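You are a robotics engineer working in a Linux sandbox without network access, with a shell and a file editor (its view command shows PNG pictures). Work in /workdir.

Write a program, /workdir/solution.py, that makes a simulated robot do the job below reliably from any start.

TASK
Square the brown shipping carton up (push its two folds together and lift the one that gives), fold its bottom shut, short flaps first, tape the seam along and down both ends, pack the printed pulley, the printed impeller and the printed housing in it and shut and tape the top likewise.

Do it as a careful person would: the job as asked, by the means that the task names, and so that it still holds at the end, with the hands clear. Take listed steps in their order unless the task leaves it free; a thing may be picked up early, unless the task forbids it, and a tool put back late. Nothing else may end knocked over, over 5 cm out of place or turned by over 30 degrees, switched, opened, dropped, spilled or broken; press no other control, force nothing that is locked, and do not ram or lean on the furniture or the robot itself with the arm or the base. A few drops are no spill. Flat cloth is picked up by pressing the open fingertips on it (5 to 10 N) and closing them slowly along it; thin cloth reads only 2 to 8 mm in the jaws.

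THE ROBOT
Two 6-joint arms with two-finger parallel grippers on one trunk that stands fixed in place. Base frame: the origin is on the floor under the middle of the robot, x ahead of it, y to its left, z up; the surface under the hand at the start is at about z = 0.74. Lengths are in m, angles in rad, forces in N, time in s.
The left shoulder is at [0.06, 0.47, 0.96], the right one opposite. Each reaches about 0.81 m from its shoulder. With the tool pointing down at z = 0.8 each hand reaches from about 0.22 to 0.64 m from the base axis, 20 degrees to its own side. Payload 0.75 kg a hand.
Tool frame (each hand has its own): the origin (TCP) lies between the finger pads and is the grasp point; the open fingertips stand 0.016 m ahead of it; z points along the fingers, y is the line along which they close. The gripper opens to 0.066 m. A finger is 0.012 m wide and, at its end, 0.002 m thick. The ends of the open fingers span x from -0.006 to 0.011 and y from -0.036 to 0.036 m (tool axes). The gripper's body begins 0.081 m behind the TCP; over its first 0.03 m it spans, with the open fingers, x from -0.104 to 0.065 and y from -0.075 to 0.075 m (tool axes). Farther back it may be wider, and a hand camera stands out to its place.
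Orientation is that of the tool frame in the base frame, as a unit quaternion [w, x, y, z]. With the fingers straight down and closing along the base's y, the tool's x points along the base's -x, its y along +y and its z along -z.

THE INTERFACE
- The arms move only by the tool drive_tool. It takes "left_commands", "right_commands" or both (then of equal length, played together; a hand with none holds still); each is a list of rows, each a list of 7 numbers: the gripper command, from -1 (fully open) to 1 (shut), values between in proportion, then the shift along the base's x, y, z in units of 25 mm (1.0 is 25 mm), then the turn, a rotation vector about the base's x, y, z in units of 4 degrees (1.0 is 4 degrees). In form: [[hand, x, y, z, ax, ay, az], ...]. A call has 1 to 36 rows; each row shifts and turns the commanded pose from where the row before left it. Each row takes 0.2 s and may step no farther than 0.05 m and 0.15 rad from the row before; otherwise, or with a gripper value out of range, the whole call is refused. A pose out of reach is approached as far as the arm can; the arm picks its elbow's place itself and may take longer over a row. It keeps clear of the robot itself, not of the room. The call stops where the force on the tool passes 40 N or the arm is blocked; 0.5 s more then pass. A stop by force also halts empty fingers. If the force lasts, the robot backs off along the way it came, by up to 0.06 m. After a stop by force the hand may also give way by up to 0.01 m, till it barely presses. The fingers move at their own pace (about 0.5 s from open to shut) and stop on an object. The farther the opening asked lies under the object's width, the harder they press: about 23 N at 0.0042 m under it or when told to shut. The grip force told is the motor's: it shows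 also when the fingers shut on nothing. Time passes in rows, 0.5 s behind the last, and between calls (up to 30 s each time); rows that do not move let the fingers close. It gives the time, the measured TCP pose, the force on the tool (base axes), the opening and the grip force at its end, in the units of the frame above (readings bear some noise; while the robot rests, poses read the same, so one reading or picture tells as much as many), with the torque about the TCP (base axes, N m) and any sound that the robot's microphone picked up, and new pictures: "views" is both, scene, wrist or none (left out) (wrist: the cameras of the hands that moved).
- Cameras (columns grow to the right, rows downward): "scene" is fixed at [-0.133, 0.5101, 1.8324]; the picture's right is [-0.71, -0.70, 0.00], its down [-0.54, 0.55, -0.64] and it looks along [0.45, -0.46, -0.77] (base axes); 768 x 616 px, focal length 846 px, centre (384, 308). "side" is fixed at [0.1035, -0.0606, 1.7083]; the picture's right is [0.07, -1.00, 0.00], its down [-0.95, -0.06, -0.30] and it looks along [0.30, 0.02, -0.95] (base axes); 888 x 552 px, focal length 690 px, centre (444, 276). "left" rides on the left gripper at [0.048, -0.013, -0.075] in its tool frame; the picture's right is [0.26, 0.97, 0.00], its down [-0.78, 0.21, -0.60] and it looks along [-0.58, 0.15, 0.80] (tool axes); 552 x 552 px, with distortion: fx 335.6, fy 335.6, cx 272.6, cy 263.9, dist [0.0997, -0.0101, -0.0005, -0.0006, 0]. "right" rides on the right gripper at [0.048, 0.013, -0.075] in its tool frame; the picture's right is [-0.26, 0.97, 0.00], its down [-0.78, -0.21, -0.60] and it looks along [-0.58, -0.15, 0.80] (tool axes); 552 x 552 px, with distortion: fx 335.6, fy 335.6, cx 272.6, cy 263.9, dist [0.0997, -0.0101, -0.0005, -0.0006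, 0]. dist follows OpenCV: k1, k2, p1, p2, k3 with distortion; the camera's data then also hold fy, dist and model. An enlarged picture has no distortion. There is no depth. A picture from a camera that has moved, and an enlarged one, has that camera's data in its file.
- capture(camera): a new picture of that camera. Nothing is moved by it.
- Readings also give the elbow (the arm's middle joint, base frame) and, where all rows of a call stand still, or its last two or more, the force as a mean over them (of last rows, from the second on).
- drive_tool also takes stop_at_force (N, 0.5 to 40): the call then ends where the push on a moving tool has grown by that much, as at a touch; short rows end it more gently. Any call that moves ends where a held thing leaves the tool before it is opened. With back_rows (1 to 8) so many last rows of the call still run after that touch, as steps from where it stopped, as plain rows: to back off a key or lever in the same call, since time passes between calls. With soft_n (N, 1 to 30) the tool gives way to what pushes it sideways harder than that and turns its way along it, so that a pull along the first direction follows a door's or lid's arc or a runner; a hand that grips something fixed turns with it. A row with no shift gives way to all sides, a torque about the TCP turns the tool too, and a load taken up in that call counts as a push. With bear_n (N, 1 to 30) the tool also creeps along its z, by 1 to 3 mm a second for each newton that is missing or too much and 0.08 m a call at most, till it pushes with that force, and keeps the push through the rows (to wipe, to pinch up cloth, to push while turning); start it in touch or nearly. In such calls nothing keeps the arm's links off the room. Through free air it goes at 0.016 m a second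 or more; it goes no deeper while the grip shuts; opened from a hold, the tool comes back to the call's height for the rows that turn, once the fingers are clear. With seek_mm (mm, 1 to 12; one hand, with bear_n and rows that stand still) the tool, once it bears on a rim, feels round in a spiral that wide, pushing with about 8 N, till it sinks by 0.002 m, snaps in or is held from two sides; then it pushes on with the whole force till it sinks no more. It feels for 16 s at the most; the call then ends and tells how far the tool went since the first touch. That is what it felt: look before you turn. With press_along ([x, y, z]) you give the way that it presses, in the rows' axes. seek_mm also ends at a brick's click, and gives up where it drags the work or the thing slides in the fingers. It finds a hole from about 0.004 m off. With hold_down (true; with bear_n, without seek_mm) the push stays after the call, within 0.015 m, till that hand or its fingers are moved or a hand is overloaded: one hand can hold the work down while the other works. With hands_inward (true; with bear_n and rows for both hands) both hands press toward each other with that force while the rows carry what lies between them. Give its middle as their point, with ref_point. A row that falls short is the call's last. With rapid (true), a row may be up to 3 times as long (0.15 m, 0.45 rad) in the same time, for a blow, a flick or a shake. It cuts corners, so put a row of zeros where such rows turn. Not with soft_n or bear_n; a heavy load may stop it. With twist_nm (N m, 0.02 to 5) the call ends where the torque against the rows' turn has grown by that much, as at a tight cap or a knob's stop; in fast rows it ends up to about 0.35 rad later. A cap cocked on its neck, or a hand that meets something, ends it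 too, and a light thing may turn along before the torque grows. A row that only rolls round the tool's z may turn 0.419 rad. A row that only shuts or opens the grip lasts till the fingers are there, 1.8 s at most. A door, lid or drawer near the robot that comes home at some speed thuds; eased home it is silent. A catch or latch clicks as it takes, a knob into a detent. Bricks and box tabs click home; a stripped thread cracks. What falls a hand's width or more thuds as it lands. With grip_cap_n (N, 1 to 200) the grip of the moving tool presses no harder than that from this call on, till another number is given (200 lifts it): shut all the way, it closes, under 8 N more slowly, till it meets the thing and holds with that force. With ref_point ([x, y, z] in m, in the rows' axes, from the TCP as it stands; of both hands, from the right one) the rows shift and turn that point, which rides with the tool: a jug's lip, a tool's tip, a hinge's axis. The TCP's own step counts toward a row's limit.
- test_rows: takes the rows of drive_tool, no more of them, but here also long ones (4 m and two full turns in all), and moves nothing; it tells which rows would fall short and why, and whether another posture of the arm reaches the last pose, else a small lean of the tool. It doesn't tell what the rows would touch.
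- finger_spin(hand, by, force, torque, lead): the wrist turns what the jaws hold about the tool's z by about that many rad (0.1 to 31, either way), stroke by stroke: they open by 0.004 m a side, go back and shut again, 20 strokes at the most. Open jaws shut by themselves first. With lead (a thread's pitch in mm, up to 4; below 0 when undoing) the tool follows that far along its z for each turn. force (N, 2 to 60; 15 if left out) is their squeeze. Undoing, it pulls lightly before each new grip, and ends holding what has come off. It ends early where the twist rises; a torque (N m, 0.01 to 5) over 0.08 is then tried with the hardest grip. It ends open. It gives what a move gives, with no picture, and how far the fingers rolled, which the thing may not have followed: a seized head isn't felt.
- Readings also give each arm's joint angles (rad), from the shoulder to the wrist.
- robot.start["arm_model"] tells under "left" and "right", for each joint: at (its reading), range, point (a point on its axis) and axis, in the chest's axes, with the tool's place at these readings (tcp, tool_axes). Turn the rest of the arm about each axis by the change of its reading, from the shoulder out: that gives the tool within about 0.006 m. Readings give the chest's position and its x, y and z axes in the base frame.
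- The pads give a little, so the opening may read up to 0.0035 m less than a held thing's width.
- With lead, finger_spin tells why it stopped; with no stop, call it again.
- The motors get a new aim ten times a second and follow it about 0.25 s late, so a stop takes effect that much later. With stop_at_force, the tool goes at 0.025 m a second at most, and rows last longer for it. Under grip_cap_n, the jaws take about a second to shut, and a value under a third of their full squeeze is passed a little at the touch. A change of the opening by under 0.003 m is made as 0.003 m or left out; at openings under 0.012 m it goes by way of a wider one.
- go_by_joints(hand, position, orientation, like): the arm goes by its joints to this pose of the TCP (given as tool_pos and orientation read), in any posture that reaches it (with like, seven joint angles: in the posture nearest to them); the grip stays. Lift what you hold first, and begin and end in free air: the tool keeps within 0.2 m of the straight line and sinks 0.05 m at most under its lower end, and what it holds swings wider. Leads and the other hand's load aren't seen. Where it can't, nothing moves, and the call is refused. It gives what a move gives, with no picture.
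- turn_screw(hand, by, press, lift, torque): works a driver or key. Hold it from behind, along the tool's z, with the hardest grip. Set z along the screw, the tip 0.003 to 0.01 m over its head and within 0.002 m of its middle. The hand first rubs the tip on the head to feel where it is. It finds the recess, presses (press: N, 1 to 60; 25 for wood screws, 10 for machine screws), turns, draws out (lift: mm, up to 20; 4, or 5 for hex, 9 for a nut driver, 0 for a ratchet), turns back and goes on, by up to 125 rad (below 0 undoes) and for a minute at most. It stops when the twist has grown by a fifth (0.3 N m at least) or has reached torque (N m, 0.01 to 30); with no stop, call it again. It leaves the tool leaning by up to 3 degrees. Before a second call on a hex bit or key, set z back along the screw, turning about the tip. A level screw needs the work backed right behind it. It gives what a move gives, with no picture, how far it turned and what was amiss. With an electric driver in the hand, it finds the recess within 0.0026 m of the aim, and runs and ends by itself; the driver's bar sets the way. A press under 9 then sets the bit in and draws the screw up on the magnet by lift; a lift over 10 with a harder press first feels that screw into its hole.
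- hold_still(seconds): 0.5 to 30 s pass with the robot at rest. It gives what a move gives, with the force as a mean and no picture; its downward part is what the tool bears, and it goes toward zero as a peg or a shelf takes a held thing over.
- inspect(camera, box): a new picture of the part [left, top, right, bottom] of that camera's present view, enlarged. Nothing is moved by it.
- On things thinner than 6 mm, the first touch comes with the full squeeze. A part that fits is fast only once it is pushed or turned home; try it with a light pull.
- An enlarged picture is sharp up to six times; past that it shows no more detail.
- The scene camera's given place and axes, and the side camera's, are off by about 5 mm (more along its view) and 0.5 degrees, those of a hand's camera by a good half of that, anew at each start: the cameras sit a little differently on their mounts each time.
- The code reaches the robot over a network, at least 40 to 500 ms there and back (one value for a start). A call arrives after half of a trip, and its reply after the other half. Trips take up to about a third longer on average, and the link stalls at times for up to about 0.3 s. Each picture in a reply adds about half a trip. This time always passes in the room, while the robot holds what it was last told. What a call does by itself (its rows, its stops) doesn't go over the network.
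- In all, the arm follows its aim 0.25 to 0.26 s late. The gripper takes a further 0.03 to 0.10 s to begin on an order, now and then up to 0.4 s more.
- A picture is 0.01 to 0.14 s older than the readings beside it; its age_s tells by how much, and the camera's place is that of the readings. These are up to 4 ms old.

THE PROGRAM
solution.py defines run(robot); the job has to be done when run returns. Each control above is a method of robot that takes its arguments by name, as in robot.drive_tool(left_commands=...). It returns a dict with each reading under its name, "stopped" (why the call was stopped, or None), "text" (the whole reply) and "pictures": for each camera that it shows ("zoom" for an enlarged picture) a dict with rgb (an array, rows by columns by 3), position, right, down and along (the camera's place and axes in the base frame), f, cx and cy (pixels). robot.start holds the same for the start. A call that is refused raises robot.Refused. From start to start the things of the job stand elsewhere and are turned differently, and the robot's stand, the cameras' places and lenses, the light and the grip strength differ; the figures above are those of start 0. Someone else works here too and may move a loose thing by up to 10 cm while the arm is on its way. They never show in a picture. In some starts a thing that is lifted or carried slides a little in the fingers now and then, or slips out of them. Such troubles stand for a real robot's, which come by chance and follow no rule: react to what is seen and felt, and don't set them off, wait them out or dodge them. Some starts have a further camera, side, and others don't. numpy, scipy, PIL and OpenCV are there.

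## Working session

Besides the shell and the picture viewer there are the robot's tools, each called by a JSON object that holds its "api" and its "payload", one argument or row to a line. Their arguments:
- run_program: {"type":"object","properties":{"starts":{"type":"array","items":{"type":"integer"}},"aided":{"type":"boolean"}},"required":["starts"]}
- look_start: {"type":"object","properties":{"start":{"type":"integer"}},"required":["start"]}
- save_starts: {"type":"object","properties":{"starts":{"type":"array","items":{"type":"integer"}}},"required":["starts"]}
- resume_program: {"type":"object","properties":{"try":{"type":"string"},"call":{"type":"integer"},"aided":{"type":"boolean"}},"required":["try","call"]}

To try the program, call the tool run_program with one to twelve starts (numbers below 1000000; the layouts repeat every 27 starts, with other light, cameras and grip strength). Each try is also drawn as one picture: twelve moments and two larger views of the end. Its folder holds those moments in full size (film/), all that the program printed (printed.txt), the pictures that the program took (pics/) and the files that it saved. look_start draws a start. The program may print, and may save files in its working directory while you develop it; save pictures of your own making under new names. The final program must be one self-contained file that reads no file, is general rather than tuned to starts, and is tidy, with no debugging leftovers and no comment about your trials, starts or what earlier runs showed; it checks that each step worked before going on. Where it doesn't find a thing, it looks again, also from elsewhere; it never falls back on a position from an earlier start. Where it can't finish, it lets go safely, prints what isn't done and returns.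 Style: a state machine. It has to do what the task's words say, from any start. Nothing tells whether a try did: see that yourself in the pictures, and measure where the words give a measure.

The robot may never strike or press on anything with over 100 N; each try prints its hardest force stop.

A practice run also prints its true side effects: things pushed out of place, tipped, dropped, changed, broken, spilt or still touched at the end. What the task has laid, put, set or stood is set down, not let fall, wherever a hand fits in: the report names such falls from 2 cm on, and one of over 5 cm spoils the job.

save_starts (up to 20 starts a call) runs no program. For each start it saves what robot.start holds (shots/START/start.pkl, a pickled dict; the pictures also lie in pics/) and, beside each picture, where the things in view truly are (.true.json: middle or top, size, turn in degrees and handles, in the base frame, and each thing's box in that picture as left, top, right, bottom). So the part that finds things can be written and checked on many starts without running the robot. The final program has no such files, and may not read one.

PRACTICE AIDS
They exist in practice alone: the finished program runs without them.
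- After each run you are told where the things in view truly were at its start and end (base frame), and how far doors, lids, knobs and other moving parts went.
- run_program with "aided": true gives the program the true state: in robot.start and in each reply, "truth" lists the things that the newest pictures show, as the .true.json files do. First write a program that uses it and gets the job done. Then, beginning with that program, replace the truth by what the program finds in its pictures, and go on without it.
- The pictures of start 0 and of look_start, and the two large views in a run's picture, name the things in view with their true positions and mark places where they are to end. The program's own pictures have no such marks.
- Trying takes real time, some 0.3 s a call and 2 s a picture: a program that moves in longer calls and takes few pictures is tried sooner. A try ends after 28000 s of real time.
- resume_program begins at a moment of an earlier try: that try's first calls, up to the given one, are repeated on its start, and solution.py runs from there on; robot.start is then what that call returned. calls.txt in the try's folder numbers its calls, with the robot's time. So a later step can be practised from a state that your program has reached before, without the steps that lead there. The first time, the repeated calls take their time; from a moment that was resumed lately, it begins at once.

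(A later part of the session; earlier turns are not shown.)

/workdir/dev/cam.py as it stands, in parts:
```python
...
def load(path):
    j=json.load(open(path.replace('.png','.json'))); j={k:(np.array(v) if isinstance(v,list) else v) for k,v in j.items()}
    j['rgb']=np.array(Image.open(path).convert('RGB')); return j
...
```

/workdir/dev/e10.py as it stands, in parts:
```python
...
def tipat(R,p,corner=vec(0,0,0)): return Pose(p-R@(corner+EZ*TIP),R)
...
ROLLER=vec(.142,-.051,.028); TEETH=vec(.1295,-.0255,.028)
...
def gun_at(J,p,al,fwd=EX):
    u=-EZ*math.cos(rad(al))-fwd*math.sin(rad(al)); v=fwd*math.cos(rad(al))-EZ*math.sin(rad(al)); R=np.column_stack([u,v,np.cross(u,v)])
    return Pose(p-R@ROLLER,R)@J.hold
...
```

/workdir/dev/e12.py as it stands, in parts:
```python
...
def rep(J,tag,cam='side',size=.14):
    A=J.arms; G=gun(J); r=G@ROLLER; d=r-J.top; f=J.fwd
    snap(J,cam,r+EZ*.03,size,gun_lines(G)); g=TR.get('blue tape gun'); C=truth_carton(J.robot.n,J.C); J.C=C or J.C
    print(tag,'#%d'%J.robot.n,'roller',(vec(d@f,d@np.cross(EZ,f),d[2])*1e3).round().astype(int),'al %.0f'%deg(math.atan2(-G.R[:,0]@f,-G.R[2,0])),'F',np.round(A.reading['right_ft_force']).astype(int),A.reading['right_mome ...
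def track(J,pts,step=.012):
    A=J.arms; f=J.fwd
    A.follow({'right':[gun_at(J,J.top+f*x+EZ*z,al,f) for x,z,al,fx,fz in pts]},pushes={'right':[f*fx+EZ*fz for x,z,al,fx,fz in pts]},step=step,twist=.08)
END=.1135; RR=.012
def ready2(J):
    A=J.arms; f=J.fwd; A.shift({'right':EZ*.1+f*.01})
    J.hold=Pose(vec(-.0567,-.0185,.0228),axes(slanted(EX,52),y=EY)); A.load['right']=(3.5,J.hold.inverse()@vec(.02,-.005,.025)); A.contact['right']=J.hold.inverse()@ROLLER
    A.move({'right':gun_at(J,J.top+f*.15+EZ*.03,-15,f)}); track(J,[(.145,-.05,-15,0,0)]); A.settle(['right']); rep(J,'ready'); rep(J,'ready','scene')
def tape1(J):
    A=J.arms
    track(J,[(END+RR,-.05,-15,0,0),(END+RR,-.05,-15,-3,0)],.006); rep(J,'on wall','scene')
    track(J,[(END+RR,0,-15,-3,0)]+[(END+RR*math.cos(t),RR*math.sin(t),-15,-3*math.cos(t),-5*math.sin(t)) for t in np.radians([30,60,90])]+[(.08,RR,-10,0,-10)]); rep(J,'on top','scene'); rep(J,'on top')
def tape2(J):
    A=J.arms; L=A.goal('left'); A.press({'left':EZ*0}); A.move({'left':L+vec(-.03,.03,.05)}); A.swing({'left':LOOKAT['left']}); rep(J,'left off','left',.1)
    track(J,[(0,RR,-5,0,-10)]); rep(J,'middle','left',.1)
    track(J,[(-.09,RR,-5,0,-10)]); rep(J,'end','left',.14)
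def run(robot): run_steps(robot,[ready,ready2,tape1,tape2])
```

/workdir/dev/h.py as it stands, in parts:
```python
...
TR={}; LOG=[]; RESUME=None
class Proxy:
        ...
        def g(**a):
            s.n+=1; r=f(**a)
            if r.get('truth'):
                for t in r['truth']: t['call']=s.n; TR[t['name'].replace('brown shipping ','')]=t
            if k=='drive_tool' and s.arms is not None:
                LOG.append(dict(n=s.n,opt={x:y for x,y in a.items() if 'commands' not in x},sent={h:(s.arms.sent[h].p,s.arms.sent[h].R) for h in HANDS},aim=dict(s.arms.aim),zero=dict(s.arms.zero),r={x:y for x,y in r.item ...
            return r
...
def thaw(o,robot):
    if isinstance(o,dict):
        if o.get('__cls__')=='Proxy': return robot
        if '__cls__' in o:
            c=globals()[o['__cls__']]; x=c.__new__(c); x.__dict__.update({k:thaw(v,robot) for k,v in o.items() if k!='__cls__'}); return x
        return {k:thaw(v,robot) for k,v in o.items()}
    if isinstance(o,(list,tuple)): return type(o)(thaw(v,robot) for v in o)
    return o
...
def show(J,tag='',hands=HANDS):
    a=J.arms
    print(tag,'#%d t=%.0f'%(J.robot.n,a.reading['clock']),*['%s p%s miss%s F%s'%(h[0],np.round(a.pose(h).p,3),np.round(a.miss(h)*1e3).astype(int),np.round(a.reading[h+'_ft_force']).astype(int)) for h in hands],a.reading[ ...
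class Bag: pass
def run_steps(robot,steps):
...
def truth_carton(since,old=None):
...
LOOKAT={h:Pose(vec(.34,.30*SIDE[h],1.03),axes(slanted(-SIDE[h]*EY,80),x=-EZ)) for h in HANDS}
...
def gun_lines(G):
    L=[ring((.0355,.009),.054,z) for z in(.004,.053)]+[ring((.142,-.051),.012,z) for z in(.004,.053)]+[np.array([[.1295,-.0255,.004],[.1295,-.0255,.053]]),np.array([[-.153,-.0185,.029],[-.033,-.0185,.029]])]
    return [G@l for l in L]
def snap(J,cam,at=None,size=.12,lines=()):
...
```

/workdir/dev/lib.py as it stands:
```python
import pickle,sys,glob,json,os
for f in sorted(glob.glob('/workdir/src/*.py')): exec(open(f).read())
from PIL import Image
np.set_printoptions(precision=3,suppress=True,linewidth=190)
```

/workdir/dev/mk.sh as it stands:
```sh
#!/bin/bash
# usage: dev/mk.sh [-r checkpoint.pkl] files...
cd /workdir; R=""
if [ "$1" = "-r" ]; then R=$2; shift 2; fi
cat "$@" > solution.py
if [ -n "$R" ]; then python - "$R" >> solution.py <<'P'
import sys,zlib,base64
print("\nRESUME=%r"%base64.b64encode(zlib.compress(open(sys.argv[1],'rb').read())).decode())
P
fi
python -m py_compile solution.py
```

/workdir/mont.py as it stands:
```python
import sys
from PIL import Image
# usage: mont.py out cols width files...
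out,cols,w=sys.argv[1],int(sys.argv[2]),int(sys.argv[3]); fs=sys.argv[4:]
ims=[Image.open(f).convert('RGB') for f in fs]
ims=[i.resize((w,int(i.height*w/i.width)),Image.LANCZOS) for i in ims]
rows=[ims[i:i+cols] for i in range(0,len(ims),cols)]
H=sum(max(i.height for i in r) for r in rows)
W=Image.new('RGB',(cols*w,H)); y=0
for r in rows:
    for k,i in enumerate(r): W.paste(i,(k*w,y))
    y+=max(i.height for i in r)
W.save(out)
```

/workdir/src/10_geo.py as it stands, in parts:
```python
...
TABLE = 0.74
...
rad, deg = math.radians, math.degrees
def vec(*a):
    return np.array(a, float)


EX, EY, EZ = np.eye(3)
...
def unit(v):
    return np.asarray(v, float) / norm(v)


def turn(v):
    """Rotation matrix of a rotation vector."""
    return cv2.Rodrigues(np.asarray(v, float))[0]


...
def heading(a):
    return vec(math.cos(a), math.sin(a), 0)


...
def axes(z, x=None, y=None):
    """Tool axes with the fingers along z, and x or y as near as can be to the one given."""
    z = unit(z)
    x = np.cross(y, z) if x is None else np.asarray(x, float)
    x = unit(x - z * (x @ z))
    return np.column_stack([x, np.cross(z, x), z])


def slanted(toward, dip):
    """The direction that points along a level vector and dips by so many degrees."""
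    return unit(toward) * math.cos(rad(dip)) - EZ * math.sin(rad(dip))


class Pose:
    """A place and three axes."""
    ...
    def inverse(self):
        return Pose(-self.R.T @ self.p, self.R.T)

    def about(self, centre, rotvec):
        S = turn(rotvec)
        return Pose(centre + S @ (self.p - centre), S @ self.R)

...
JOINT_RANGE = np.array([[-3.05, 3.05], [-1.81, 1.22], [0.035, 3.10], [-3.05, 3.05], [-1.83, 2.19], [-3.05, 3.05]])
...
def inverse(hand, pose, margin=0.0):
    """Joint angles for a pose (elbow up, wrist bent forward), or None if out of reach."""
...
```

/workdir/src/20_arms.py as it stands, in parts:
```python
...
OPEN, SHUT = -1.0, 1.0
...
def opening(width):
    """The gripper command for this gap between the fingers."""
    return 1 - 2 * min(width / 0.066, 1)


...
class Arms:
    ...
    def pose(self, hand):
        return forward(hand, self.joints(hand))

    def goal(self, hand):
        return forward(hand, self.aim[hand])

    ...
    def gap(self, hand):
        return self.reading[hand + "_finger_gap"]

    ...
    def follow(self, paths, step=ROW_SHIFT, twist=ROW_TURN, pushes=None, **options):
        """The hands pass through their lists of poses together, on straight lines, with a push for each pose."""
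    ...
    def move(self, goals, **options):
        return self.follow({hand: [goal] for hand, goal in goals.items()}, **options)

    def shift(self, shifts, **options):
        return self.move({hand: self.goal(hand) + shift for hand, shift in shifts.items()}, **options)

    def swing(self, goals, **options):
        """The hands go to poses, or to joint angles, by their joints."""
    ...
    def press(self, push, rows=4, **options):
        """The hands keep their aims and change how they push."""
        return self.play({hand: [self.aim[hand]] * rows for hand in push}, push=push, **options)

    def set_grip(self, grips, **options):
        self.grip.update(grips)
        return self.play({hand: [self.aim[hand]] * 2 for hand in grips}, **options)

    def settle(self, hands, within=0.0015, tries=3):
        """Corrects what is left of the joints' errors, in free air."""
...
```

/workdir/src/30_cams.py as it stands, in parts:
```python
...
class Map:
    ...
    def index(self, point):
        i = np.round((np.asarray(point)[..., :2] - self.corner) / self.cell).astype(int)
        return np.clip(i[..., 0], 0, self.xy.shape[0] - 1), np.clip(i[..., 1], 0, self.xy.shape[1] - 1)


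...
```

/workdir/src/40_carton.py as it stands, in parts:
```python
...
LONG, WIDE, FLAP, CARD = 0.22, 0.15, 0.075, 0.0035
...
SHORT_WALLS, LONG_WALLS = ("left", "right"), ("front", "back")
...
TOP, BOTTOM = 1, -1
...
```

```bash
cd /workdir
python - <<'E'
s=open('dev/e12.py').read()
s=s.replace("def run(robot): run_steps(robot,[ready,ready2,tape1,tape2])","""def hold2(J):
    A=J.arms; f=J.fwd; l=np.cross(EZ,f); R=axes(slanted(-l,50),x=-EZ); P=tipat(R,J.top+f*.07+l*.0+EZ*.003,vec(.006,0,0))
    A.grip['left']=opening(.03); A.swing({'left':P+EZ*.05+l*.02}); A.move({'left':P},step=.012); A.press({'left':-EZ*16}); rep(J,'held','scene')
def tape3(J):
    A=J.arms
    track(J,[(-.09,RR,-5,0,-6),(-END,RR,-45,0,-5)]); rep(J,'edge','scene')
    track(J,[(-END-RR*math.sin(t),RR*math.cos(t),-48,3*math.sin(t),-5*math.cos(t)) for t in np.radians([30,60,90])]+[(-END-RR,-.05,-50,4,0)],.008); rep(J,'down','scene'); rep(J,'down','side')
def cut(J):
    A=J.arms
    for al in(-42,-36,-30,-24):
        G=gun_at(J,J.top-J.fwd*(END+RR)-EZ*.05,-39,J.fwd); T=G@J.hold.inverse()@TEETH
        if al<-39: track(J,[(-END-RR,-.05,al,4,0)])
        else: A.move({'right':G.about(T,np.cross(J.fwd,EZ)*-rad(al+39))},twist=.05,push={'right':J.fwd*6})
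        rep(J,'cut %d'%al,'scene'); print(A.reading['text'][-200:])
def away(J):
    A=J.arms; A.press({'right':EZ*0}); A.shift({'right':-J.fwd*.03},step=.01); rep(J,'away','scene'); A.shift({'right':vec(-.0,-.1,.1)},step=.02); rep(J,'away','scene',.2)
def run(robot): run_steps(robot,[ready,ready2,tape1,tape2,hold2,tape3,cut,away])""")
open('dev/e12.py','w').write(s)
E
cat > /tmp/t.py <<'E'
exec(open('/workdir/dev/lib.py').read())
for f in ('h','e10','e12'): exec(open('/workdir/dev/%s.py'%f).read())
n,name,J=pickle.load(open('/workdir/runs/035_start15/ck_179_tape2.pkl','rb')); J=thaw(J,None)
print(J.top,J.fwd)
for al in(-5,-45,-50,-39,-24):
    for z in(.012,-.05):
        P=gun_at(J,J.top-J.fwd*(END+RR)+EZ*z,al,J.fwd); q=inverse('right',P); print(al,z,P.p,None if q is None else np.degrees(q).round())
G=gun_at(J,J.top-J.fwd*(END+RR)-EZ*.05,-39,J.fwd); T=G@J.hold.inverse()@TEETH
H=G.about(T,np.cross(J.fwd,EZ)*-rad(15))@J.hold.inverse(); print(T-J.top,deg(math.atan2(-H.R[:,0]@J.fwd,-H.R[2,0])))
E
python /tmp/t.py
```

```text
[ 0.3778 -0.0295  0.9191] [0.9991 0.0419 0.    ]
-5 0.012 [ 0.2673 -0.0289  1.1319] [ 54.  -2.  94.  37.  48. 125.]
-5 -0.05 [ 0.2673 -0.0289  1.0699] [ 54.  -1. 104.  45.  39. 114.]
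-45 0.012 [ 0.1348 -0.0345  1.0946] [  91.  -14.  120.  -65.   27. -157.]
-45 -0.05 [ 0.1348 -0.0345  1.0326] [  91.   -9.  128.  -91.   25. -128.]
-50 0.012 [ 0.121  -0.0351  1.0837] [  96.  -13.  123.  -78.   32. -146.]
-50 -0.05 [ 0.121  -0.0351  1.0217] [  96.   -7.  130.  -99.   31. -121.]
-39 0.012 [ 0.1525 -0.0337  1.1059] [  86.  -14.  117.  -45.   24. -174.]
-39 -0.05 [ 0.1525 -0.0337  1.0439] [  86.  -11.  125.  -74.   18. -143.]
-24 0.012 [ 0.2011 -0.0317  1.1258] [ 71. -12. 107.   7.  29. 142.]
-24 -0.05 [ 0.2011 -0.0317  1.0638] [ 71. -10. 117.  11.  17. 137.]
[-0.1134 -0.0048 -0.0242] -24.000000000000004
```

```bash
cd /workdir; cat > /tmp/t.py <<'E'
exec(open('/workdir/dev/lib.py').read())
for f in ('h','e10','e12'): exec(open('/workdir/dev/%s.py'%f).read())
J=Bag()
JOINT_RANGE[5]=[-4,4]; JOINT_RANGE[3]=[-4,4]
pts=[(.145,-.05,-15),(.125,0,-15),(.08,.012,-10),(0,.012,-10),(-.09,.012,-10),(-.1,.012,-20),(-.11,.012,-30),(-.1135,.012,-45),(-.1255,-.05,-47),(-.1255,-.05,-35),(-.1255,-.05,-25)]
for name,hold in (('cam52',axes(slanted(EX,52),y=EY)),('flip38',axes(slanted(EX,38),y=-EY)),('flip52',axes(slanted(EX,52),y=-EY)),('flip90',axes(slanted(EX,90),y=-EY)),('cam90',axes(slanted(EX,90),y=EY))):
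  J.hold=Pose(vec(-.0567,-.0185,.0228),hold); print(name)
  for x,y,h in ((.385,-.03,0),(.42,-.03,0),(.385,.04,0),(.385,-.1,0),(.42,.03,15),(.385,-.03,15),(.385,-.03,30),(.385,-.03,-15),(.385,-.03,-30)):
    f=heading(rad(h)); Q=[inverse('right',gun_at(J,vec(x,y,.919)+f*a+EZ*z,al,f)) for a,z,al in pts]
    if any(q is None for q in Q): print(' ',x,y,h,'unreach',[q is None for q in Q].index(True)); continue
    Q=np.degrees(np.unwrap(np.array(Q),axis=0)); print(' ',x,y,h,'q3',Q[:,2].min().round(),'q4',Q[:,3].min().round(),Q[:,3].max().round(),'q5',Q[:,4].min().round(),Q[:,4].max().round(),'q6',Q[:,5].min().round(),Q[:,5].max().round())
E
python /tmp/t.py; cat dev/r1.py
```

```text
cam52
  0.385 -0.03 0 q3 54.0 q4 -93.0 43.0 q5 16.0 63.0 q6 103.0 235.0
  0.42 -0.03 0 q3 38.0 q4 -98.0 41.0 q5 11.0 69.0 q6 107.0 236.0
  0.385 0.04 0 q3 22.0 q4 -88.0 35.0 q5 19.0 69.0 q6 117.0 229.0
  0.385 -0.1 0 q3 68.0 q4 -92.0 49.0 q5 15.0 64.0 q6 93.0 234.0
  0.42 0.03 15 unreach 0
  0.385 -0.03 15 q3 22.0 q4 -309.0 46.0 q5 6.0 81.0 q6 98.0 446.0
  0.385 -0.03 30 unreach 0
  0.385 -0.03 -15 q3 70.0 q4 -80.0 36.0 q5 28.0 49.0 q6 115.0 229.0
  0.385 -0.03 -30 q3 74.0 q4 -70.0 17.0 q5 28.0 62.0 q6 140.0 222.0
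flip38
  0.385 -0.03 0 q3 35.0 q4 -68.0 23.0 q5 37.0 79.0 q6 -60.0 33.0
  0.42 -0.03 0 unreach 0
  0.385 0.04 0 unreach 0
  0.385 -0.1 0 q3 57.0 q4 -69.0 28.0 q5 36.0 74.0 q6 -70.0 35.0
  0.42 0.03 15 unreach 0
  0.385 -0.03 15 unreach 0
  0.385 -0.03 30 unreach 0
  0.385 -0.03 -15 q3 52.0 q4 -63.0 14.0 q5 48.0 68.0 q6 -45.0 34.0
  0.385 -0.03 -30 q3 53.0 q4 -58.0 2.0 q5 49.0 81.0 q6 -24.0 29.0
flip52
  0.385 -0.03 0 q3 54.0 q4 -93.0 43.0 q5 16.0 63.0 q6 -77.0 55.0
  0.42 -0.03 0 q3 38.0 q4 -98.0 41.0 q5 11.0 69.0 q6 -73.0 56.0
  0.385 0.04 0 q3 22.0 q4 -88.0 35.0 q5 19.0 69.0 q6 -63.0 49.0
  0.385 -0.1 0 q3 68.0 q4 -92.0 49.0 q5 15.0 64.0 q6 -87.0 54.0
  0.42 0.03 15 unreach 0
  0.385 -0.03 15 q3 22.0 q4 -309.0 46.0 q5 6.0 81.0 q6 -82.0 266.0
  0.385 -0.03 30 unreach 0
  0.385 -0.03 -15 q3 70.0 q4 -80.0 36.0 q5 28.0 49.0 q6 -65.0 49.0
  0.385 -0.03 -30 q3 74.0 q4 -70.0 17.0 q5 28.0 62.0 q6 -40.0 42.0
flip90
  0.385 -0.03 0 q3 72.0 q4 98.0 158.0 q5 40.0 63.0 q6 -213.0 -117.0
  0.42 -0.03 0 q3 59.0 q4 94.0 149.0 q5 43.0 64.0 q6 -208.0 -112.0
  0.385 0.04 0 q3 56.0 q4 95.0 161.0 q5 36.0 56.0 q6 -214.0 -111.0
  0.385 -0.1 0 q3 82.0 q4 97.0 151.0 q5 43.0 70.0 q6 -210.0 -119.0
  0.42 0.03 15 unreach 0
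  0.385 -0.03 15 q3 44.0 q4 91.0 123.0 q5 61.0 75.0 q6 -195.0 -106.0
  0.385 -0.03 30 unreach 0
  0.385 -0.03 -15 q3 91.0 q4 110.0 192.0 q5 28.0 52.0 q6 -235.0 -128.0
  0.385 -0.03 -30 q3 104.0 q4 131.0 225.0 q5 25.0 47.0 q6 -263.0 -149.0
cam90
  0.385 -0.03 0 q3 72.0 q4 98.0 158.0 q5 40.0 63.0 q6 -33.0 63.0
  0.42 -0.03 0 q3 59.0 q4 94.0 149.0 q5 43.0 64.0 q6 -28.0 68.0
  0.385 0.04 0 q3 56.0 q4 95.0 161.0 q5 36.0 56.0 q6 -34.0 69.0
  0.385 -0.1 0 q3 82.0 q4 97.0 151.0 q5 43.0 70.0 q6 -30.0 61.0
  0.42 0.03 15 unreach 0
  0.385 -0.03 15 q3 44.0 q4 91.0 123.0 q5 61.0 75.0 q6 -15.0 74.0
  0.385 -0.03 30 unreach 0
  0.385 -0.03 -15 q3 91.0 q4 110.0 192.0 q5 28.0 52.0 q6 -55.0 52.0
  0.385 -0.03 -30 q3 104.0 q4 131.0 225.0 q5 25.0 47.0 q6 -83.0 31.0
exec(open('dev/lib.py').read())
np.set_printoptions(precision=3,suppress=True,linewidth=200)
def gun_in_hand(dip,u=-.05,flip=1):
    # tool pose in the gun frame (origin: table level under bbox centre)
    return Pose(vec(u,-.0185,.022),axes(slanted(EX,dip),y=flip*EY))
ROLLER=vec(.142,-.051,.029)
def gun_at(p,al):
    u=-EZ*math.cos(rad(al))-EX*math.sin(rad(al)); v=EX*math.cos(rad(al))-EZ*math.sin(rad(al)); R=np.column_stack([u,v,np.cross(u,v)])
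    return Pose(p-R@ROLLER,R)
print(gun_at(vec(0,0,0),0).R)
for dip in(90,70,55,40):
  for flip in(1,-1):
    G=gun_in_hand(dip,flip=flip)
    pk=[inverse('right',Pose(vec(x,y,TABLE),turn(EZ*rad(a)))@G,.05) is not None for x,y,a in((.42,-.45,11),(.54,-.58,-3),(.42,-.38,4),(.41,-.47,25),(.47,-.68,0))]
    for top in(.92,.846):
      out=[]
      for x0,y0 in((.385,0),(.385,-.05),(.385,-.1),(.41,-.1)):
        ps=[(x0+.14,top-.055,-15),(x0+.125,top+.012,-15),(x0-.11,top+.012,-45),(x0-.126,top-.055,-50),(x0-.135,top-.055,-20)]
        qs=[inverse('right',gun_at(vec(x,y0,z),al)@G,.03) for x,z,al in ps]
        out.append(''.join('.' if q is None else 'Y' for q in qs))
      print(dip,flip,top,pk.count(True),out, np.degrees(qs[1]).round() if qs[1] is not None else '', np.degrees(qs[3]).round() if qs[3] is not None else '')
```

```bash
cd /workdir; ls runs/035_start15 runs/035_start15/pics runs/034_start15/pics | head -80
```

```text
runs/034_start15/pics:
173_side.json
173_side.png
179_right.json
179_right.png
180_right.json
180_right.png
188_right.json
188_right.png
189_scene.json
189_scene.png
190_side.json
190_side.png

runs/035_start15:
calls.txt
ck_163_ready2.pkl
ck_168_tape1.pkl
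ck_179_tape2.pkl
film
film.png
log.pkl
ov_161.png
ov_163.png
ov_165.png
ov_167.png
ov_168.png
ov_173.png
ov_176.png
ov_179.png
pics
printed.txt
solution.py

runs/035_start15/pics:
191_side.json
191_side.png
199_side.json
199_side.png
200_zoom.json
200_zoom.png
201_scene.json
201_scene.png
202_zoom.json
202_zoom.png
204_zoom.json
204_zoom.png
206_zoom.json
206_zoom.png
207_zoom.json
207_zoom.png
211_left.json
211_left.png
212_zoom.json
212_zoom.png
215_left.json
215_left.png
216_zoom.json
216_zoom.png
218_left.json
218_left.png
219_zoom.json
219_zoom.png
```

```bash
cd /workdir
cat > dev/e13.py <<'E'
END=.1135; RR=.012
def gun(J): return J.arms.pose('right')@J.hold.inverse()
def rep(J,tag,cam='side',size=.14):
    A=J.arms; G=gun(J); r=G@ROLLER; d=r-J.top; f=J.fwd
    snap(J,cam,r+EZ*.03,size,gun_lines(G)); g=TR.get('blue tape gun'); C=truth_carton(J.robot.n,J.C); J.C=C or J.C
    print(tag,'#%d'%J.robot.n,'roller',(vec(d@f,d@np.cross(EZ,f),d[2])*1e3).round().astype(int),'al %.0f'%deg(math.atan2(-G.R[:,0]@f,-G.R[2,0])),'F',np.round(A.reading['right_ft_force']).astype(int),'gap',A.gap('right'),g and g['call']==J.robot.n and (g['yaw'],g['tilt']),C and (C.pose.p.round(3),[round(C.flaps[w,BOTTOM]) for w in LONG_WALLS]),A.reading['stopped'] or '',A.reading.get('sound') or '')
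def set_hold(J,dip,p=vec(-.052,-.0185,.024)):
    A=J.arms; J.hold=Pose(p,axes(slanted(EX,dip),y=-EY)); A.load['right']=(3.5,J.hold.inverse()@vec(.02,-.005,.025)); A.contact['right']=J.hold.inverse()@ROLLER
def take(J):
    A=J.arms; C=J.C; J.fwd=unit(C.pose.R[:,0]*vec(1,1,0)*np.sign(C.pose.R[0,0])); J.top=C.pose.p+EZ*(.0513+CARD/2); g=dict(centre=[.424,-.485],yaw=8)
    J.home=Pose(vec(*g['centre'][:2],TABLE),turn(EZ*rad(g['yaw']))); J.hold=Pose(vec(-.048,-.0185,.025),axes(-EZ,y=-EY)); P=J.home@J.hold
    A.grip['right']=opening(.05); A.swing({'right':Pose(vec(.38,-.46,.98),axes(-EZ,y=EY))}); print(np.degrees(inverse('right',P)).round())
    A.swing({'right':P+EZ*.1}); A.move({'right':P+EZ*.04}); A.settle(['right']); A.move({'right':P},step=.015); show(J,'at',['right'])
    A.set_grip({'right':SHUT}); print('gap',A.gap('right'))
    A.load['right']=(3.5,vec(.05,0,.05))
    A.follow({'right':[P+J.home.R@vec(.2*(1-math.cos(t)),0,.2*math.sin(t)) for t in np.radians([10,20,30,40,50])]+[P+J.home.R@vec(.06,0,.22)]},step=.02,rest=3); show(J,'lifted',['right']); print(A.reading['right_moment'],A.gap('right'))
    set_hold(J,42); rep(J,'lifted','scene',.2); rep(J,'lifted','side',.2)
def ready(J):
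    A=J.arms; f=J.fwd
    A.swing({'right':Pose(vec(.40,-.42,1.04),axes(-EZ,x=-EY))}); A.swing({'right':gun_at(J,vec(.47,-.25,.93),-15)}); A.move({'right':gun_at(J,J.top+f*.15+EZ*.01-EY*.12,-15,f)}); rep(J,'near','scene',.2); rep(J,'near','side',.2)
def run(robot): run_steps(robot,[long,take,ready])
E
dev/mk.sh -r runs/033_start15/ck_138_long.pkl src/*.py dev/h.py dev/e10.py dev/e13.py
```

```text
(no output)
```

{"api": "resume_program", "payload": {
  "try": "033_start15",
  "call": 138,
  "aided": true
}}

```text
start 15: the program ran to its end; ended at 242 s after 15 calls; force stops 0; side effects: order carton back bottom is still touched; order carton front bottom is still touched; order gun is still touched; picture: runs/036_start15/film.png
truly, at the start (base frame, m): brown shipping carton middle [0.37, -0.095, 0.742], turned -90.0 degrees; printed pulley middle [0.282, 0.121, 0.755], turned -2.0 degrees; brown shipping carton inside top [0.325, -0.095, 0.818], turned -90.0 degrees; printed impeller middle [0.585, 0.117, 0.754], turned 124.0 degrees; printed housing middle [0.429, 0.256, 0.757], turned -140.0 degrees; brown shipping carton left wall middle [0.37, -0.06, 0.748], turned to 2.0 degrees (shut 90.0, open 0.0); brown shipping carton left bottom flap middle [0.285, -0.06, 0.748], turned to 0.0 degrees (shut 90.0, open 0.0); brown shipping carton front bottom flap middle [0.281, -0.095, 0.742], turned to 0.0 degrees (shut 90.0, open 0.0); brown shipping carton back wall middle [0.37, -0.245, 0.751], turned to 178.0 degrees (shut 90.0, open 0.0); brown shipping carton back bottom flap middle [0.281, -0.245, 0.751], turned to 0.0 degrees (shut 90.0, open 0.0); brown shipping carton left top flap middle [0.455, -0.06, 0.748], turned to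 0.0 degrees (shut 90.0, open 0.0); brown shipping carton front top flap middle [0.459, -0.095, 0.742], turned to 0.0 degrees (shut 90.0, open 0.0); brown shipping carton right wall middle [0.37, -0.28, 0.744], turned to 2.0 degrees (shut 90.0, open 0.0); brown shipping carton back top flap middle [0.459, -0.245, 0.751], turned to 0.0 degrees (shut 90.0, open 0.0); brown shipping carton right bottom flap middle [0.285, -0.28, 0.744], turned to -0.0 degrees (shut 90.0, open 0.0); brown shipping carton right top flap middle [0.455, -0.28, 0.744], turned to -0.0 degrees (shut 90.0, open 0.0)
truly, at the end (base frame, m): brown shipping carton middle [0.378, 0.047, 0.866], turned -178.0 degrees; printed pulley middle [0.308, 0.424, 0.755], turned 60.0 degrees; brown shipping carton inside top [0.381, -0.029, 0.911], turned -178.0 degrees; printed impeller middle [0.585, 0.117, 0.754], turned 124.0 degrees; printed housing middle [0.324, 0.523, 0.757], turned 180.0 degrees; brown shipping carton right bottom flap middle [0.304, -0.034, 0.912], turned to 91.6 degrees (shut 90.0, open 0.0); brown shipping carton back bottom flap middle [0.376, -0.068, 0.917], turned to 89.8 degrees (shut 90.0, open 0.0); brown shipping carton front bottom flap middle [0.379, 0.009, 0.917], turned to 90.4 degrees (shut 90.0, open 0.0); blue tape gun middle [0.536, -0.141, 1.078], turned 6.0 degrees; brown shipping carton right wall middle [0.266, -0.034, 0.866], turned to 87.5 degrees (shut 90.0, open 0.0); brown shipping carton back wall middle [0.378, -0.106, 0.866], turned to 92.5 degrees (shut 90.0, open 0.0); brown shipping carton left bottom flap middle [0.451, -0.025, 0.911], turned to 93.1 degrees (shut 90.0, open 0.0); brown shipping carton left wall middle [0.489, -0.025, 0.866],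 turned to 87.5 degrees (shut 90.0, open 0.0); brown shipping carton right top flap middle [0.266, -0.034, 0.781], turned to 0.0 degrees (shut 90.0, open 0.0); brown shipping carton front top flap middle [0.378, 0.047, 0.778], turned to 0.9 degrees (shut 90.0, open 0.0); brown shipping carton back top flap middle [0.378, -0.106, 0.778], turned to 0.6 degrees (shut 90.0, open 0.0)
truly, parts that move: brown shipping carton left wall turns from 90 (shut) to 0 (open) degrees: 2 at the start, 2 to 87.5 on the way, 87.5 at the end; brown shipping carton left bottom flap turns from 90 (shut) to 0 (open) degrees: 0 at the start, 0 to 93.1 on the way, 93.1 at the end; brown shipping carton front bottom flap turns from 90 (shut) to 0 (open) degrees: 0 at the start, 0 to 90.4 on the way, 90.4 at the end; brown shipping carton back wall turns from 90 (shut) to 0 (open) degrees: 178 at the start, 92.5 to 178 on the way, 92.5 at the end; brown shipping carton back bottom flap turns from 90 (shut) to 0 (open) degrees: 0 at the start, 0 to 90 on the way, 89.8 at the end; brown shipping carton left top flap turns from 90 (shut) to 0 (open) degrees: 0 at the start, 0 to 0 on the way, 0 at the end; brown shipping carton front top flap turns from 90 (shut) to 0 (open) degrees: 0 at the start, 0 to 0.9 on the way, 0.9 at the end; brown shipping carton right wall turns from 90 (shut) to 0 (open) degrees: 2 at the start, 2 to 87.5 on the way, 87.5 at the end
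[ -7.  21. 127.   0.  32. 165.]
at #142 t=224 r p[ 0.378 -0.511  0.763] miss[-1 -1 -2] F[2 0 2] 
gap 0.0219
lifted #144 t=229 r p[ 0.439 -0.502  0.983] miss[ 0  0 -2] F[ 1  1 -9] 
[-0.05, 0.14, -0.14] 0.0219
lifted #146 roller [ 176 -494  -77] al -42 F [ 1  1 -9] gap 0.0219 (8.0, 48) (array([ 0.378, -0.029,  0.866]), [90, 90])  
lifted #148 roller [ 176 -494  -77] al -42 F [ 1  1 -9] gap 0.0219 (8.0, 48) (array([ 0.378, -0.029,  0.866]), [90, 90])  
near #152 roller [ 141 -116    9] al -15 F [-13  -6 -11] gap 0.0219 (6.0, 91) (array([ 0.378, -0.029,  0.866]), [90, 90])  
near #153 roller [ 141 -116    9] al -15 F [-13  -6 -11] gap 0.0219 (6.0, 91) (array([ 0.378, -0.029,  0.866]), [90, 90])
```

```bash
cd /workdir; d=runs/036_start15; python mont.py /tmp/m.png 2 600 $d/ov_*.png
```

```text
(no output)
```

View /tmp/m.png

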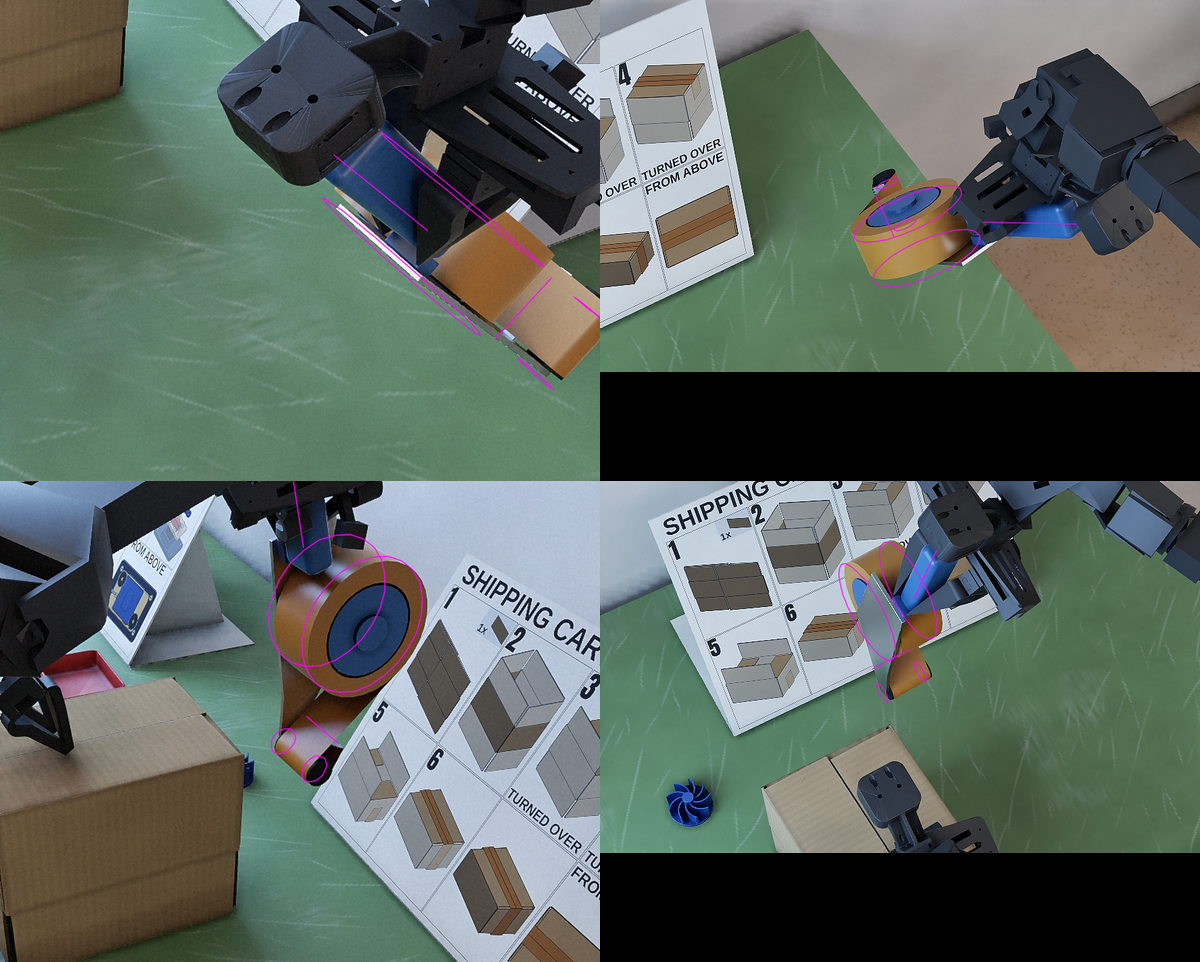

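```bash
cd /workdir; ls runs/036_start15/ck*; python - <<'E'
s=open('dev/e13.py').read()
s=s.replace("def run(robot): run_steps(robot,[long,take,ready])","""def track(J,pts,step=.012):
    A=J.arms; f=J.fwd; l=np.cross(EZ,f)
    A.follow({'right':[gun_at(J,J.top+f*x+EZ*z+l*J.side,al,f) for x,z,al,fx,fz in pts]},pushes={'right':[f*fx+EZ*fz for x,z,al,fx,fz in pts]},step=step,twist=.08)
    J.side-=.7*((gun(J)@ROLLER-J.top)@l)
def tape1(J):
    A=J.arms; f=J.fwd; J.side=0
    A.move({'right':gun_at(J,J.top+f*.15+EZ*.01,-15,f)}); track(J,[(.145,-.05,-15,0,0)]); J.side=0; A.settle(['right'])
    track(J,[(END+RR,-.05,-15,0,0),(END+RR,-.05,-15,-3,0)],.006); rep(J,'on wall','scene')
    track(J,[(END+RR,0,-15,-3,0)]+[(END+RR*math.cos(t),RR*math.sin(t),-15,-3*math.cos(t),-5*math.sin(t)) for t in np.radians([30,60,90])]); track(J,[(.07,RR,-15,0,-8)]); rep(J,'on top','scene')
def tape2(J):
    A=J.arms; L=A.goal('left'); A.press({'left':EZ*0}); A.move({'left':L+vec(-.03,.03,.05)}); A.swing({'left':LOOKAT['left']})
    for x in(.03,-.01,-.05,-.09): track(J,[(x,RR,-20,0,-8)]); print(x,J.side,((gun(J)@ROLLER-J.top)*1e3).round())
    rep(J,'end','left',.14)
def hold2(J):
    A=J.arms; f=J.fwd; l=np.cross(EZ,f); R=axes(slanted(-l,50),x=-EZ); P=tipat(R,J.top+f*.07+l*.0+EZ*.003,vec(.006,0,0))
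    A.grip['left']=opening(.03); A.swing({'left':P+EZ*.05+l*.02}); A.move({'left':P},step=.012); A.press({'left':-EZ*16}); rep(J,'held','scene',.2)
def tape3(J):
    A=J.arms
    track(J,[(-.09,RR,-20,0,-6),(-END,RR,-45,0,-5)]); rep(J,'edge','scene')
    track(J,[(-END-RR*math.sin(t),RR*math.cos(t),-48,3*math.sin(t),-5*math.cos(t)) for t in np.radians([30,60,90])]+[(-END-RR,-.05,-50,4,0)],.008); rep(J,'down','scene')
def cut(J):
    A=J.arms
    for al in(-39,-32,-25,-18):
        G=gun_at(J,J.top-J.fwd*(END+RR)-EZ*.05+np.cross(EZ,J.fwd)*J.side,-39,J.fwd); T=G@J.hold.inverse()@TEETH
        A.move({'right':G.about(T,np.cross(J.fwd,EZ)*-rad(al+39))},twist=.05,push={'right':J.fwd*6})
        rep(J,'cut %d'%al,'scene',.1)
def away(J):
    A=J.arms; A.press({'right':EZ*0}); A.shift({'right':-J.fwd*.03},step=.01); rep(J,'away','scene',.1)
def run(robot): run_steps(robot,[ready,tape1,tape2,hold2,tape3,cut,away])""")
open('dev/e13.py','w').write(s)
E
dev/mk.sh -r runs/036_start15/ck_153_ready.pkl src/*.py dev/h.py dev/e10.py dev/e13.py
```

```text
runs/036_start15/ck_148_take.pkl
runs/036_start15/ck_153_ready.pkl
```

{"api": "resume_program", "payload": {
  "try": "036_start15",
  "call": 153,
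  "aided": true
}}

```text
start 15: the program ran to its end; ended at 287 s after 37 calls; force stops 0; side effects: order carton right is still touched; order carton right top is still touched; order gun is still touched; picture: runs/037_start15/film.png
truly, at the start (base frame, m): brown shipping carton middle [0.37, -0.095, 0.742], turned -90.0 degrees; printed pulley middle [0.282, 0.121, 0.755], turned -2.0 degrees; brown shipping carton inside top [0.325, -0.095, 0.818], turned -90.0 degrees; printed impeller middle [0.585, 0.117, 0.754], turned 124.0 degrees; printed housing middle [0.429, 0.256, 0.757], turned -140.0 degrees; brown shipping carton left wall middle [0.37, -0.06, 0.748], turned to 2.0 degrees (shut 90.0, open 0.0); brown shipping carton left bottom flap middle [0.285, -0.06, 0.748], turned to 0.0 degrees (shut 90.0, open 0.0); brown shipping carton front bottom flap middle [0.281, -0.095, 0.742], turned to 0.0 degrees (shut 90.0, open 0.0); brown shipping carton back wall middle [0.37, -0.245, 0.751], turned to 178.0 degrees (shut 90.0, open 0.0); brown shipping carton back bottom flap middle [0.281, -0.245, 0.751], turned to 0.0 degrees (shut 90.0, open 0.0); brown shipping carton left top flap middle [0.455, -0.06, 0.748], turned to 0.0 degrees (shut 90.0, open 0.0); brown shipping carton front top flap middle [0.459, -0.095, 0.742], turned to 0.0 degrees (shut 90.0, open 0.0); brown shipping carton right wall middle [0.37, -0.28, 0.744], turned to 2.0 degrees (shut 90.0, open 0.0); brown shipping carton back top flap middle [0.459, -0.245, 0.751], turned to 0.0 degrees (shut 90.0, open 0.0); brown shipping carton right bottom flap middle [0.285, -0.28, 0.744], turned to -0.0 degrees (shut 90.0, open 0.0); brown shipping carton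 right top flap middle [0.455, -0.28, 0.744], turned to -0.0 degrees (shut 90.0, open 0.0)
truly, at the end (base frame, m): brown shipping carton middle [0.287, 0.055, 0.866], turned 177.0 degrees; printed pulley middle [0.308, 0.424, 0.755], turned 60.0 degrees; brown shipping carton inside top [0.284, -0.022, 0.911], turned 177.0 degrees; printed impeller middle [0.585, 0.117, 0.754], turned 124.0 degrees; printed housing middle [0.324, 0.523, 0.757], turned 180.0 degrees; brown shipping carton left wall middle [0.399, -0.027, 0.866], turned to 92.4 degrees (shut 90.0, open 0.0); blue tape gun middle [0.245, -0.047, 1.067], turned 6.0 degrees; brown shipping carton left bottom flap middle [0.361, -0.027, 0.911], turned to 93.5 degrees (shut 90.0, open 0.0); brown shipping carton left top flap middle [0.399, -0.027, 0.781], turned to 0.0 degrees (shut 90.0, open 0.0); brown shipping carton front bottom flap middle [0.286, 0.016, 0.917], turned to 90.5 degrees (shut 90.0, open 0.0); brown shipping carton back bottom flap middle [0.288, -0.083, 0.951], turned to 25.5 degrees (shut 90.0, open 0.0); brown shipping carton back wall middle [0.287, -0.099, 0.866], turned to 87.6 degrees (shut 90.0, open 0.0); brown shipping carton right bottom flap middle [0.214, -0.017, 0.91], turned to 94.2 degrees (shut 90.0, open 0.0); brown shipping carton front top flap middle [0.287, 0.054, 0.778], turned to 1.5 degrees (shut 90.0, open 0.0); brown shipping carton back top flap middle [0.287, -0.094, 0.777], turned to 6.8 degrees (shut 90.0, open 0.0); brown shipping carton right wall middle [0.176, -0.017, 0.866], turned to 92.4 degrees (shut 90.0, open 0.0)
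truly, parts that move: brown shipping carton left wall turns from 90 (shut) to 0 (open) degrees: 2 at the start, 2 to 92.4 on the way, 92.4 at the end; brown shipping carton left bottom flap turns from 90 (shut) to 0 (open) degrees: 0 at the start, 0 to 95.4 on the way, 93.5 at the end; brown shipping carton front bottom flap turns from 90 (shut) to 0 (open) degrees: 0 at the start, 0 to 90.6 on the way, 90.5 at the end; brown shipping carton back wall turns from 90 (shut) to 0 (open) degrees: 178 at the start, 87.6 to 178 on the way, 87.6 at the end; brown shipping carton back bottom flap turns from 90 (shut) to 0 (open) degrees: 0 at the start, 0 to 90.2 on the way, 25.5 at the end; brown shipping carton left top flap turns from 90 (shut) to 0 (open) degrees: 0 at the start, 0 to 0 on the way, 0 at the end; brown shipping carton front top flap turns from 90 (shut) to 0 (open) degrees: 0 at the start, 0 to 5.1 on the way, 1.5 at the end; brown shipping carton right wall turns from 90 (shut) to 0 (open) degrees: 2 at the start, 2 to 92.4 on the way, 92.4 at the end
on wall #159 roller [125   0 -51] al -14 F [19 12  0] gap 0.0219 (4.0, 90) (array([ 0.378, -0.029,  0.866]), [90, 90])  
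on top #162 roller [ 96 -16   5] al -17 F [17  8  4] gap 0.023 (-4.0, 88) (array([ 0.378, -0.029,  0.866]), [90, 90])  
0.03 0.013076530860511058 [36. 10.  3.]
-0.01 0.011717184097387876 [0. 2. 5.]
-0.05 0.00900400382516363 [-48.   2.   1.]
-0.09 0.006958267187696745 [-90.  -1.   2.]
end #171 roller [-90   3   2] al -19 F [ 7 10  3] gap 0.0224 (1.0, 90) (array([ 0.288, -0.01 ,  0.866]), [90, 23])  
held #175 roller [-91   2   2] al -19 F [6 8 1] gap 0.0224 (1.0, 90) (array([ 0.288, -0.01 ,  0.866]), [90, 23])  
edge #177 roller [-116    4    6] al -43 F [3 2 3] gap 0.0219 (2.0, 90) (array([ 0.288, -0.013,  0.866]), [87, 21])  
down #179 roller [-106   19  -12] al -57 F [-3  6 12] gap 0.0238 (-3.0, 77) (array([ 0.29 , -0.029,  0.867]), [90, 34])  
cut -39 #181 roller [-88  -3 -12] al -47 F [-3  1 -2] gap 0.0238 (2.0, 82) (array([ 0.291, -0.029,  0.866]), [90, 29])  
cut -32 #183 roller [-86  -5 -11] al -41 F [-5  0  0] gap 0.0235 (3.0, 85) (array([ 0.291, -0.025,  0.866]), [90, 27])  
cut -25 #185 roller [-85   0  -9] al -34 F [-7 -5  5] gap 0.0235 (4.0, 86) (array([ 0.292, -0.021,  0.866]), [90, 27])  
cut -18 #187 roller [-83   1  -6] al -28 F [-7 -6  9] gap 0.0232 (5.0, 87) (array([ 0.292, -0.02 ,  0.866]), [90, 27])  
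away #190 roller [-129    5   -7] al -23 F [ 9  5 10] gap 0.0243 (6.0, 88) (array([ 0.287, -0.022,  0.866]), [90, 26])
```

```bash
cd /workdir; d=runs/037_start15; python mont.py /tmp/m.png 3 520 $d/ov_159.png $d/ov_162.png $d/ov_171.png $d/ov_175.png $d/ov_177.png $d/ov_190.png
```

```text
(no output)
```

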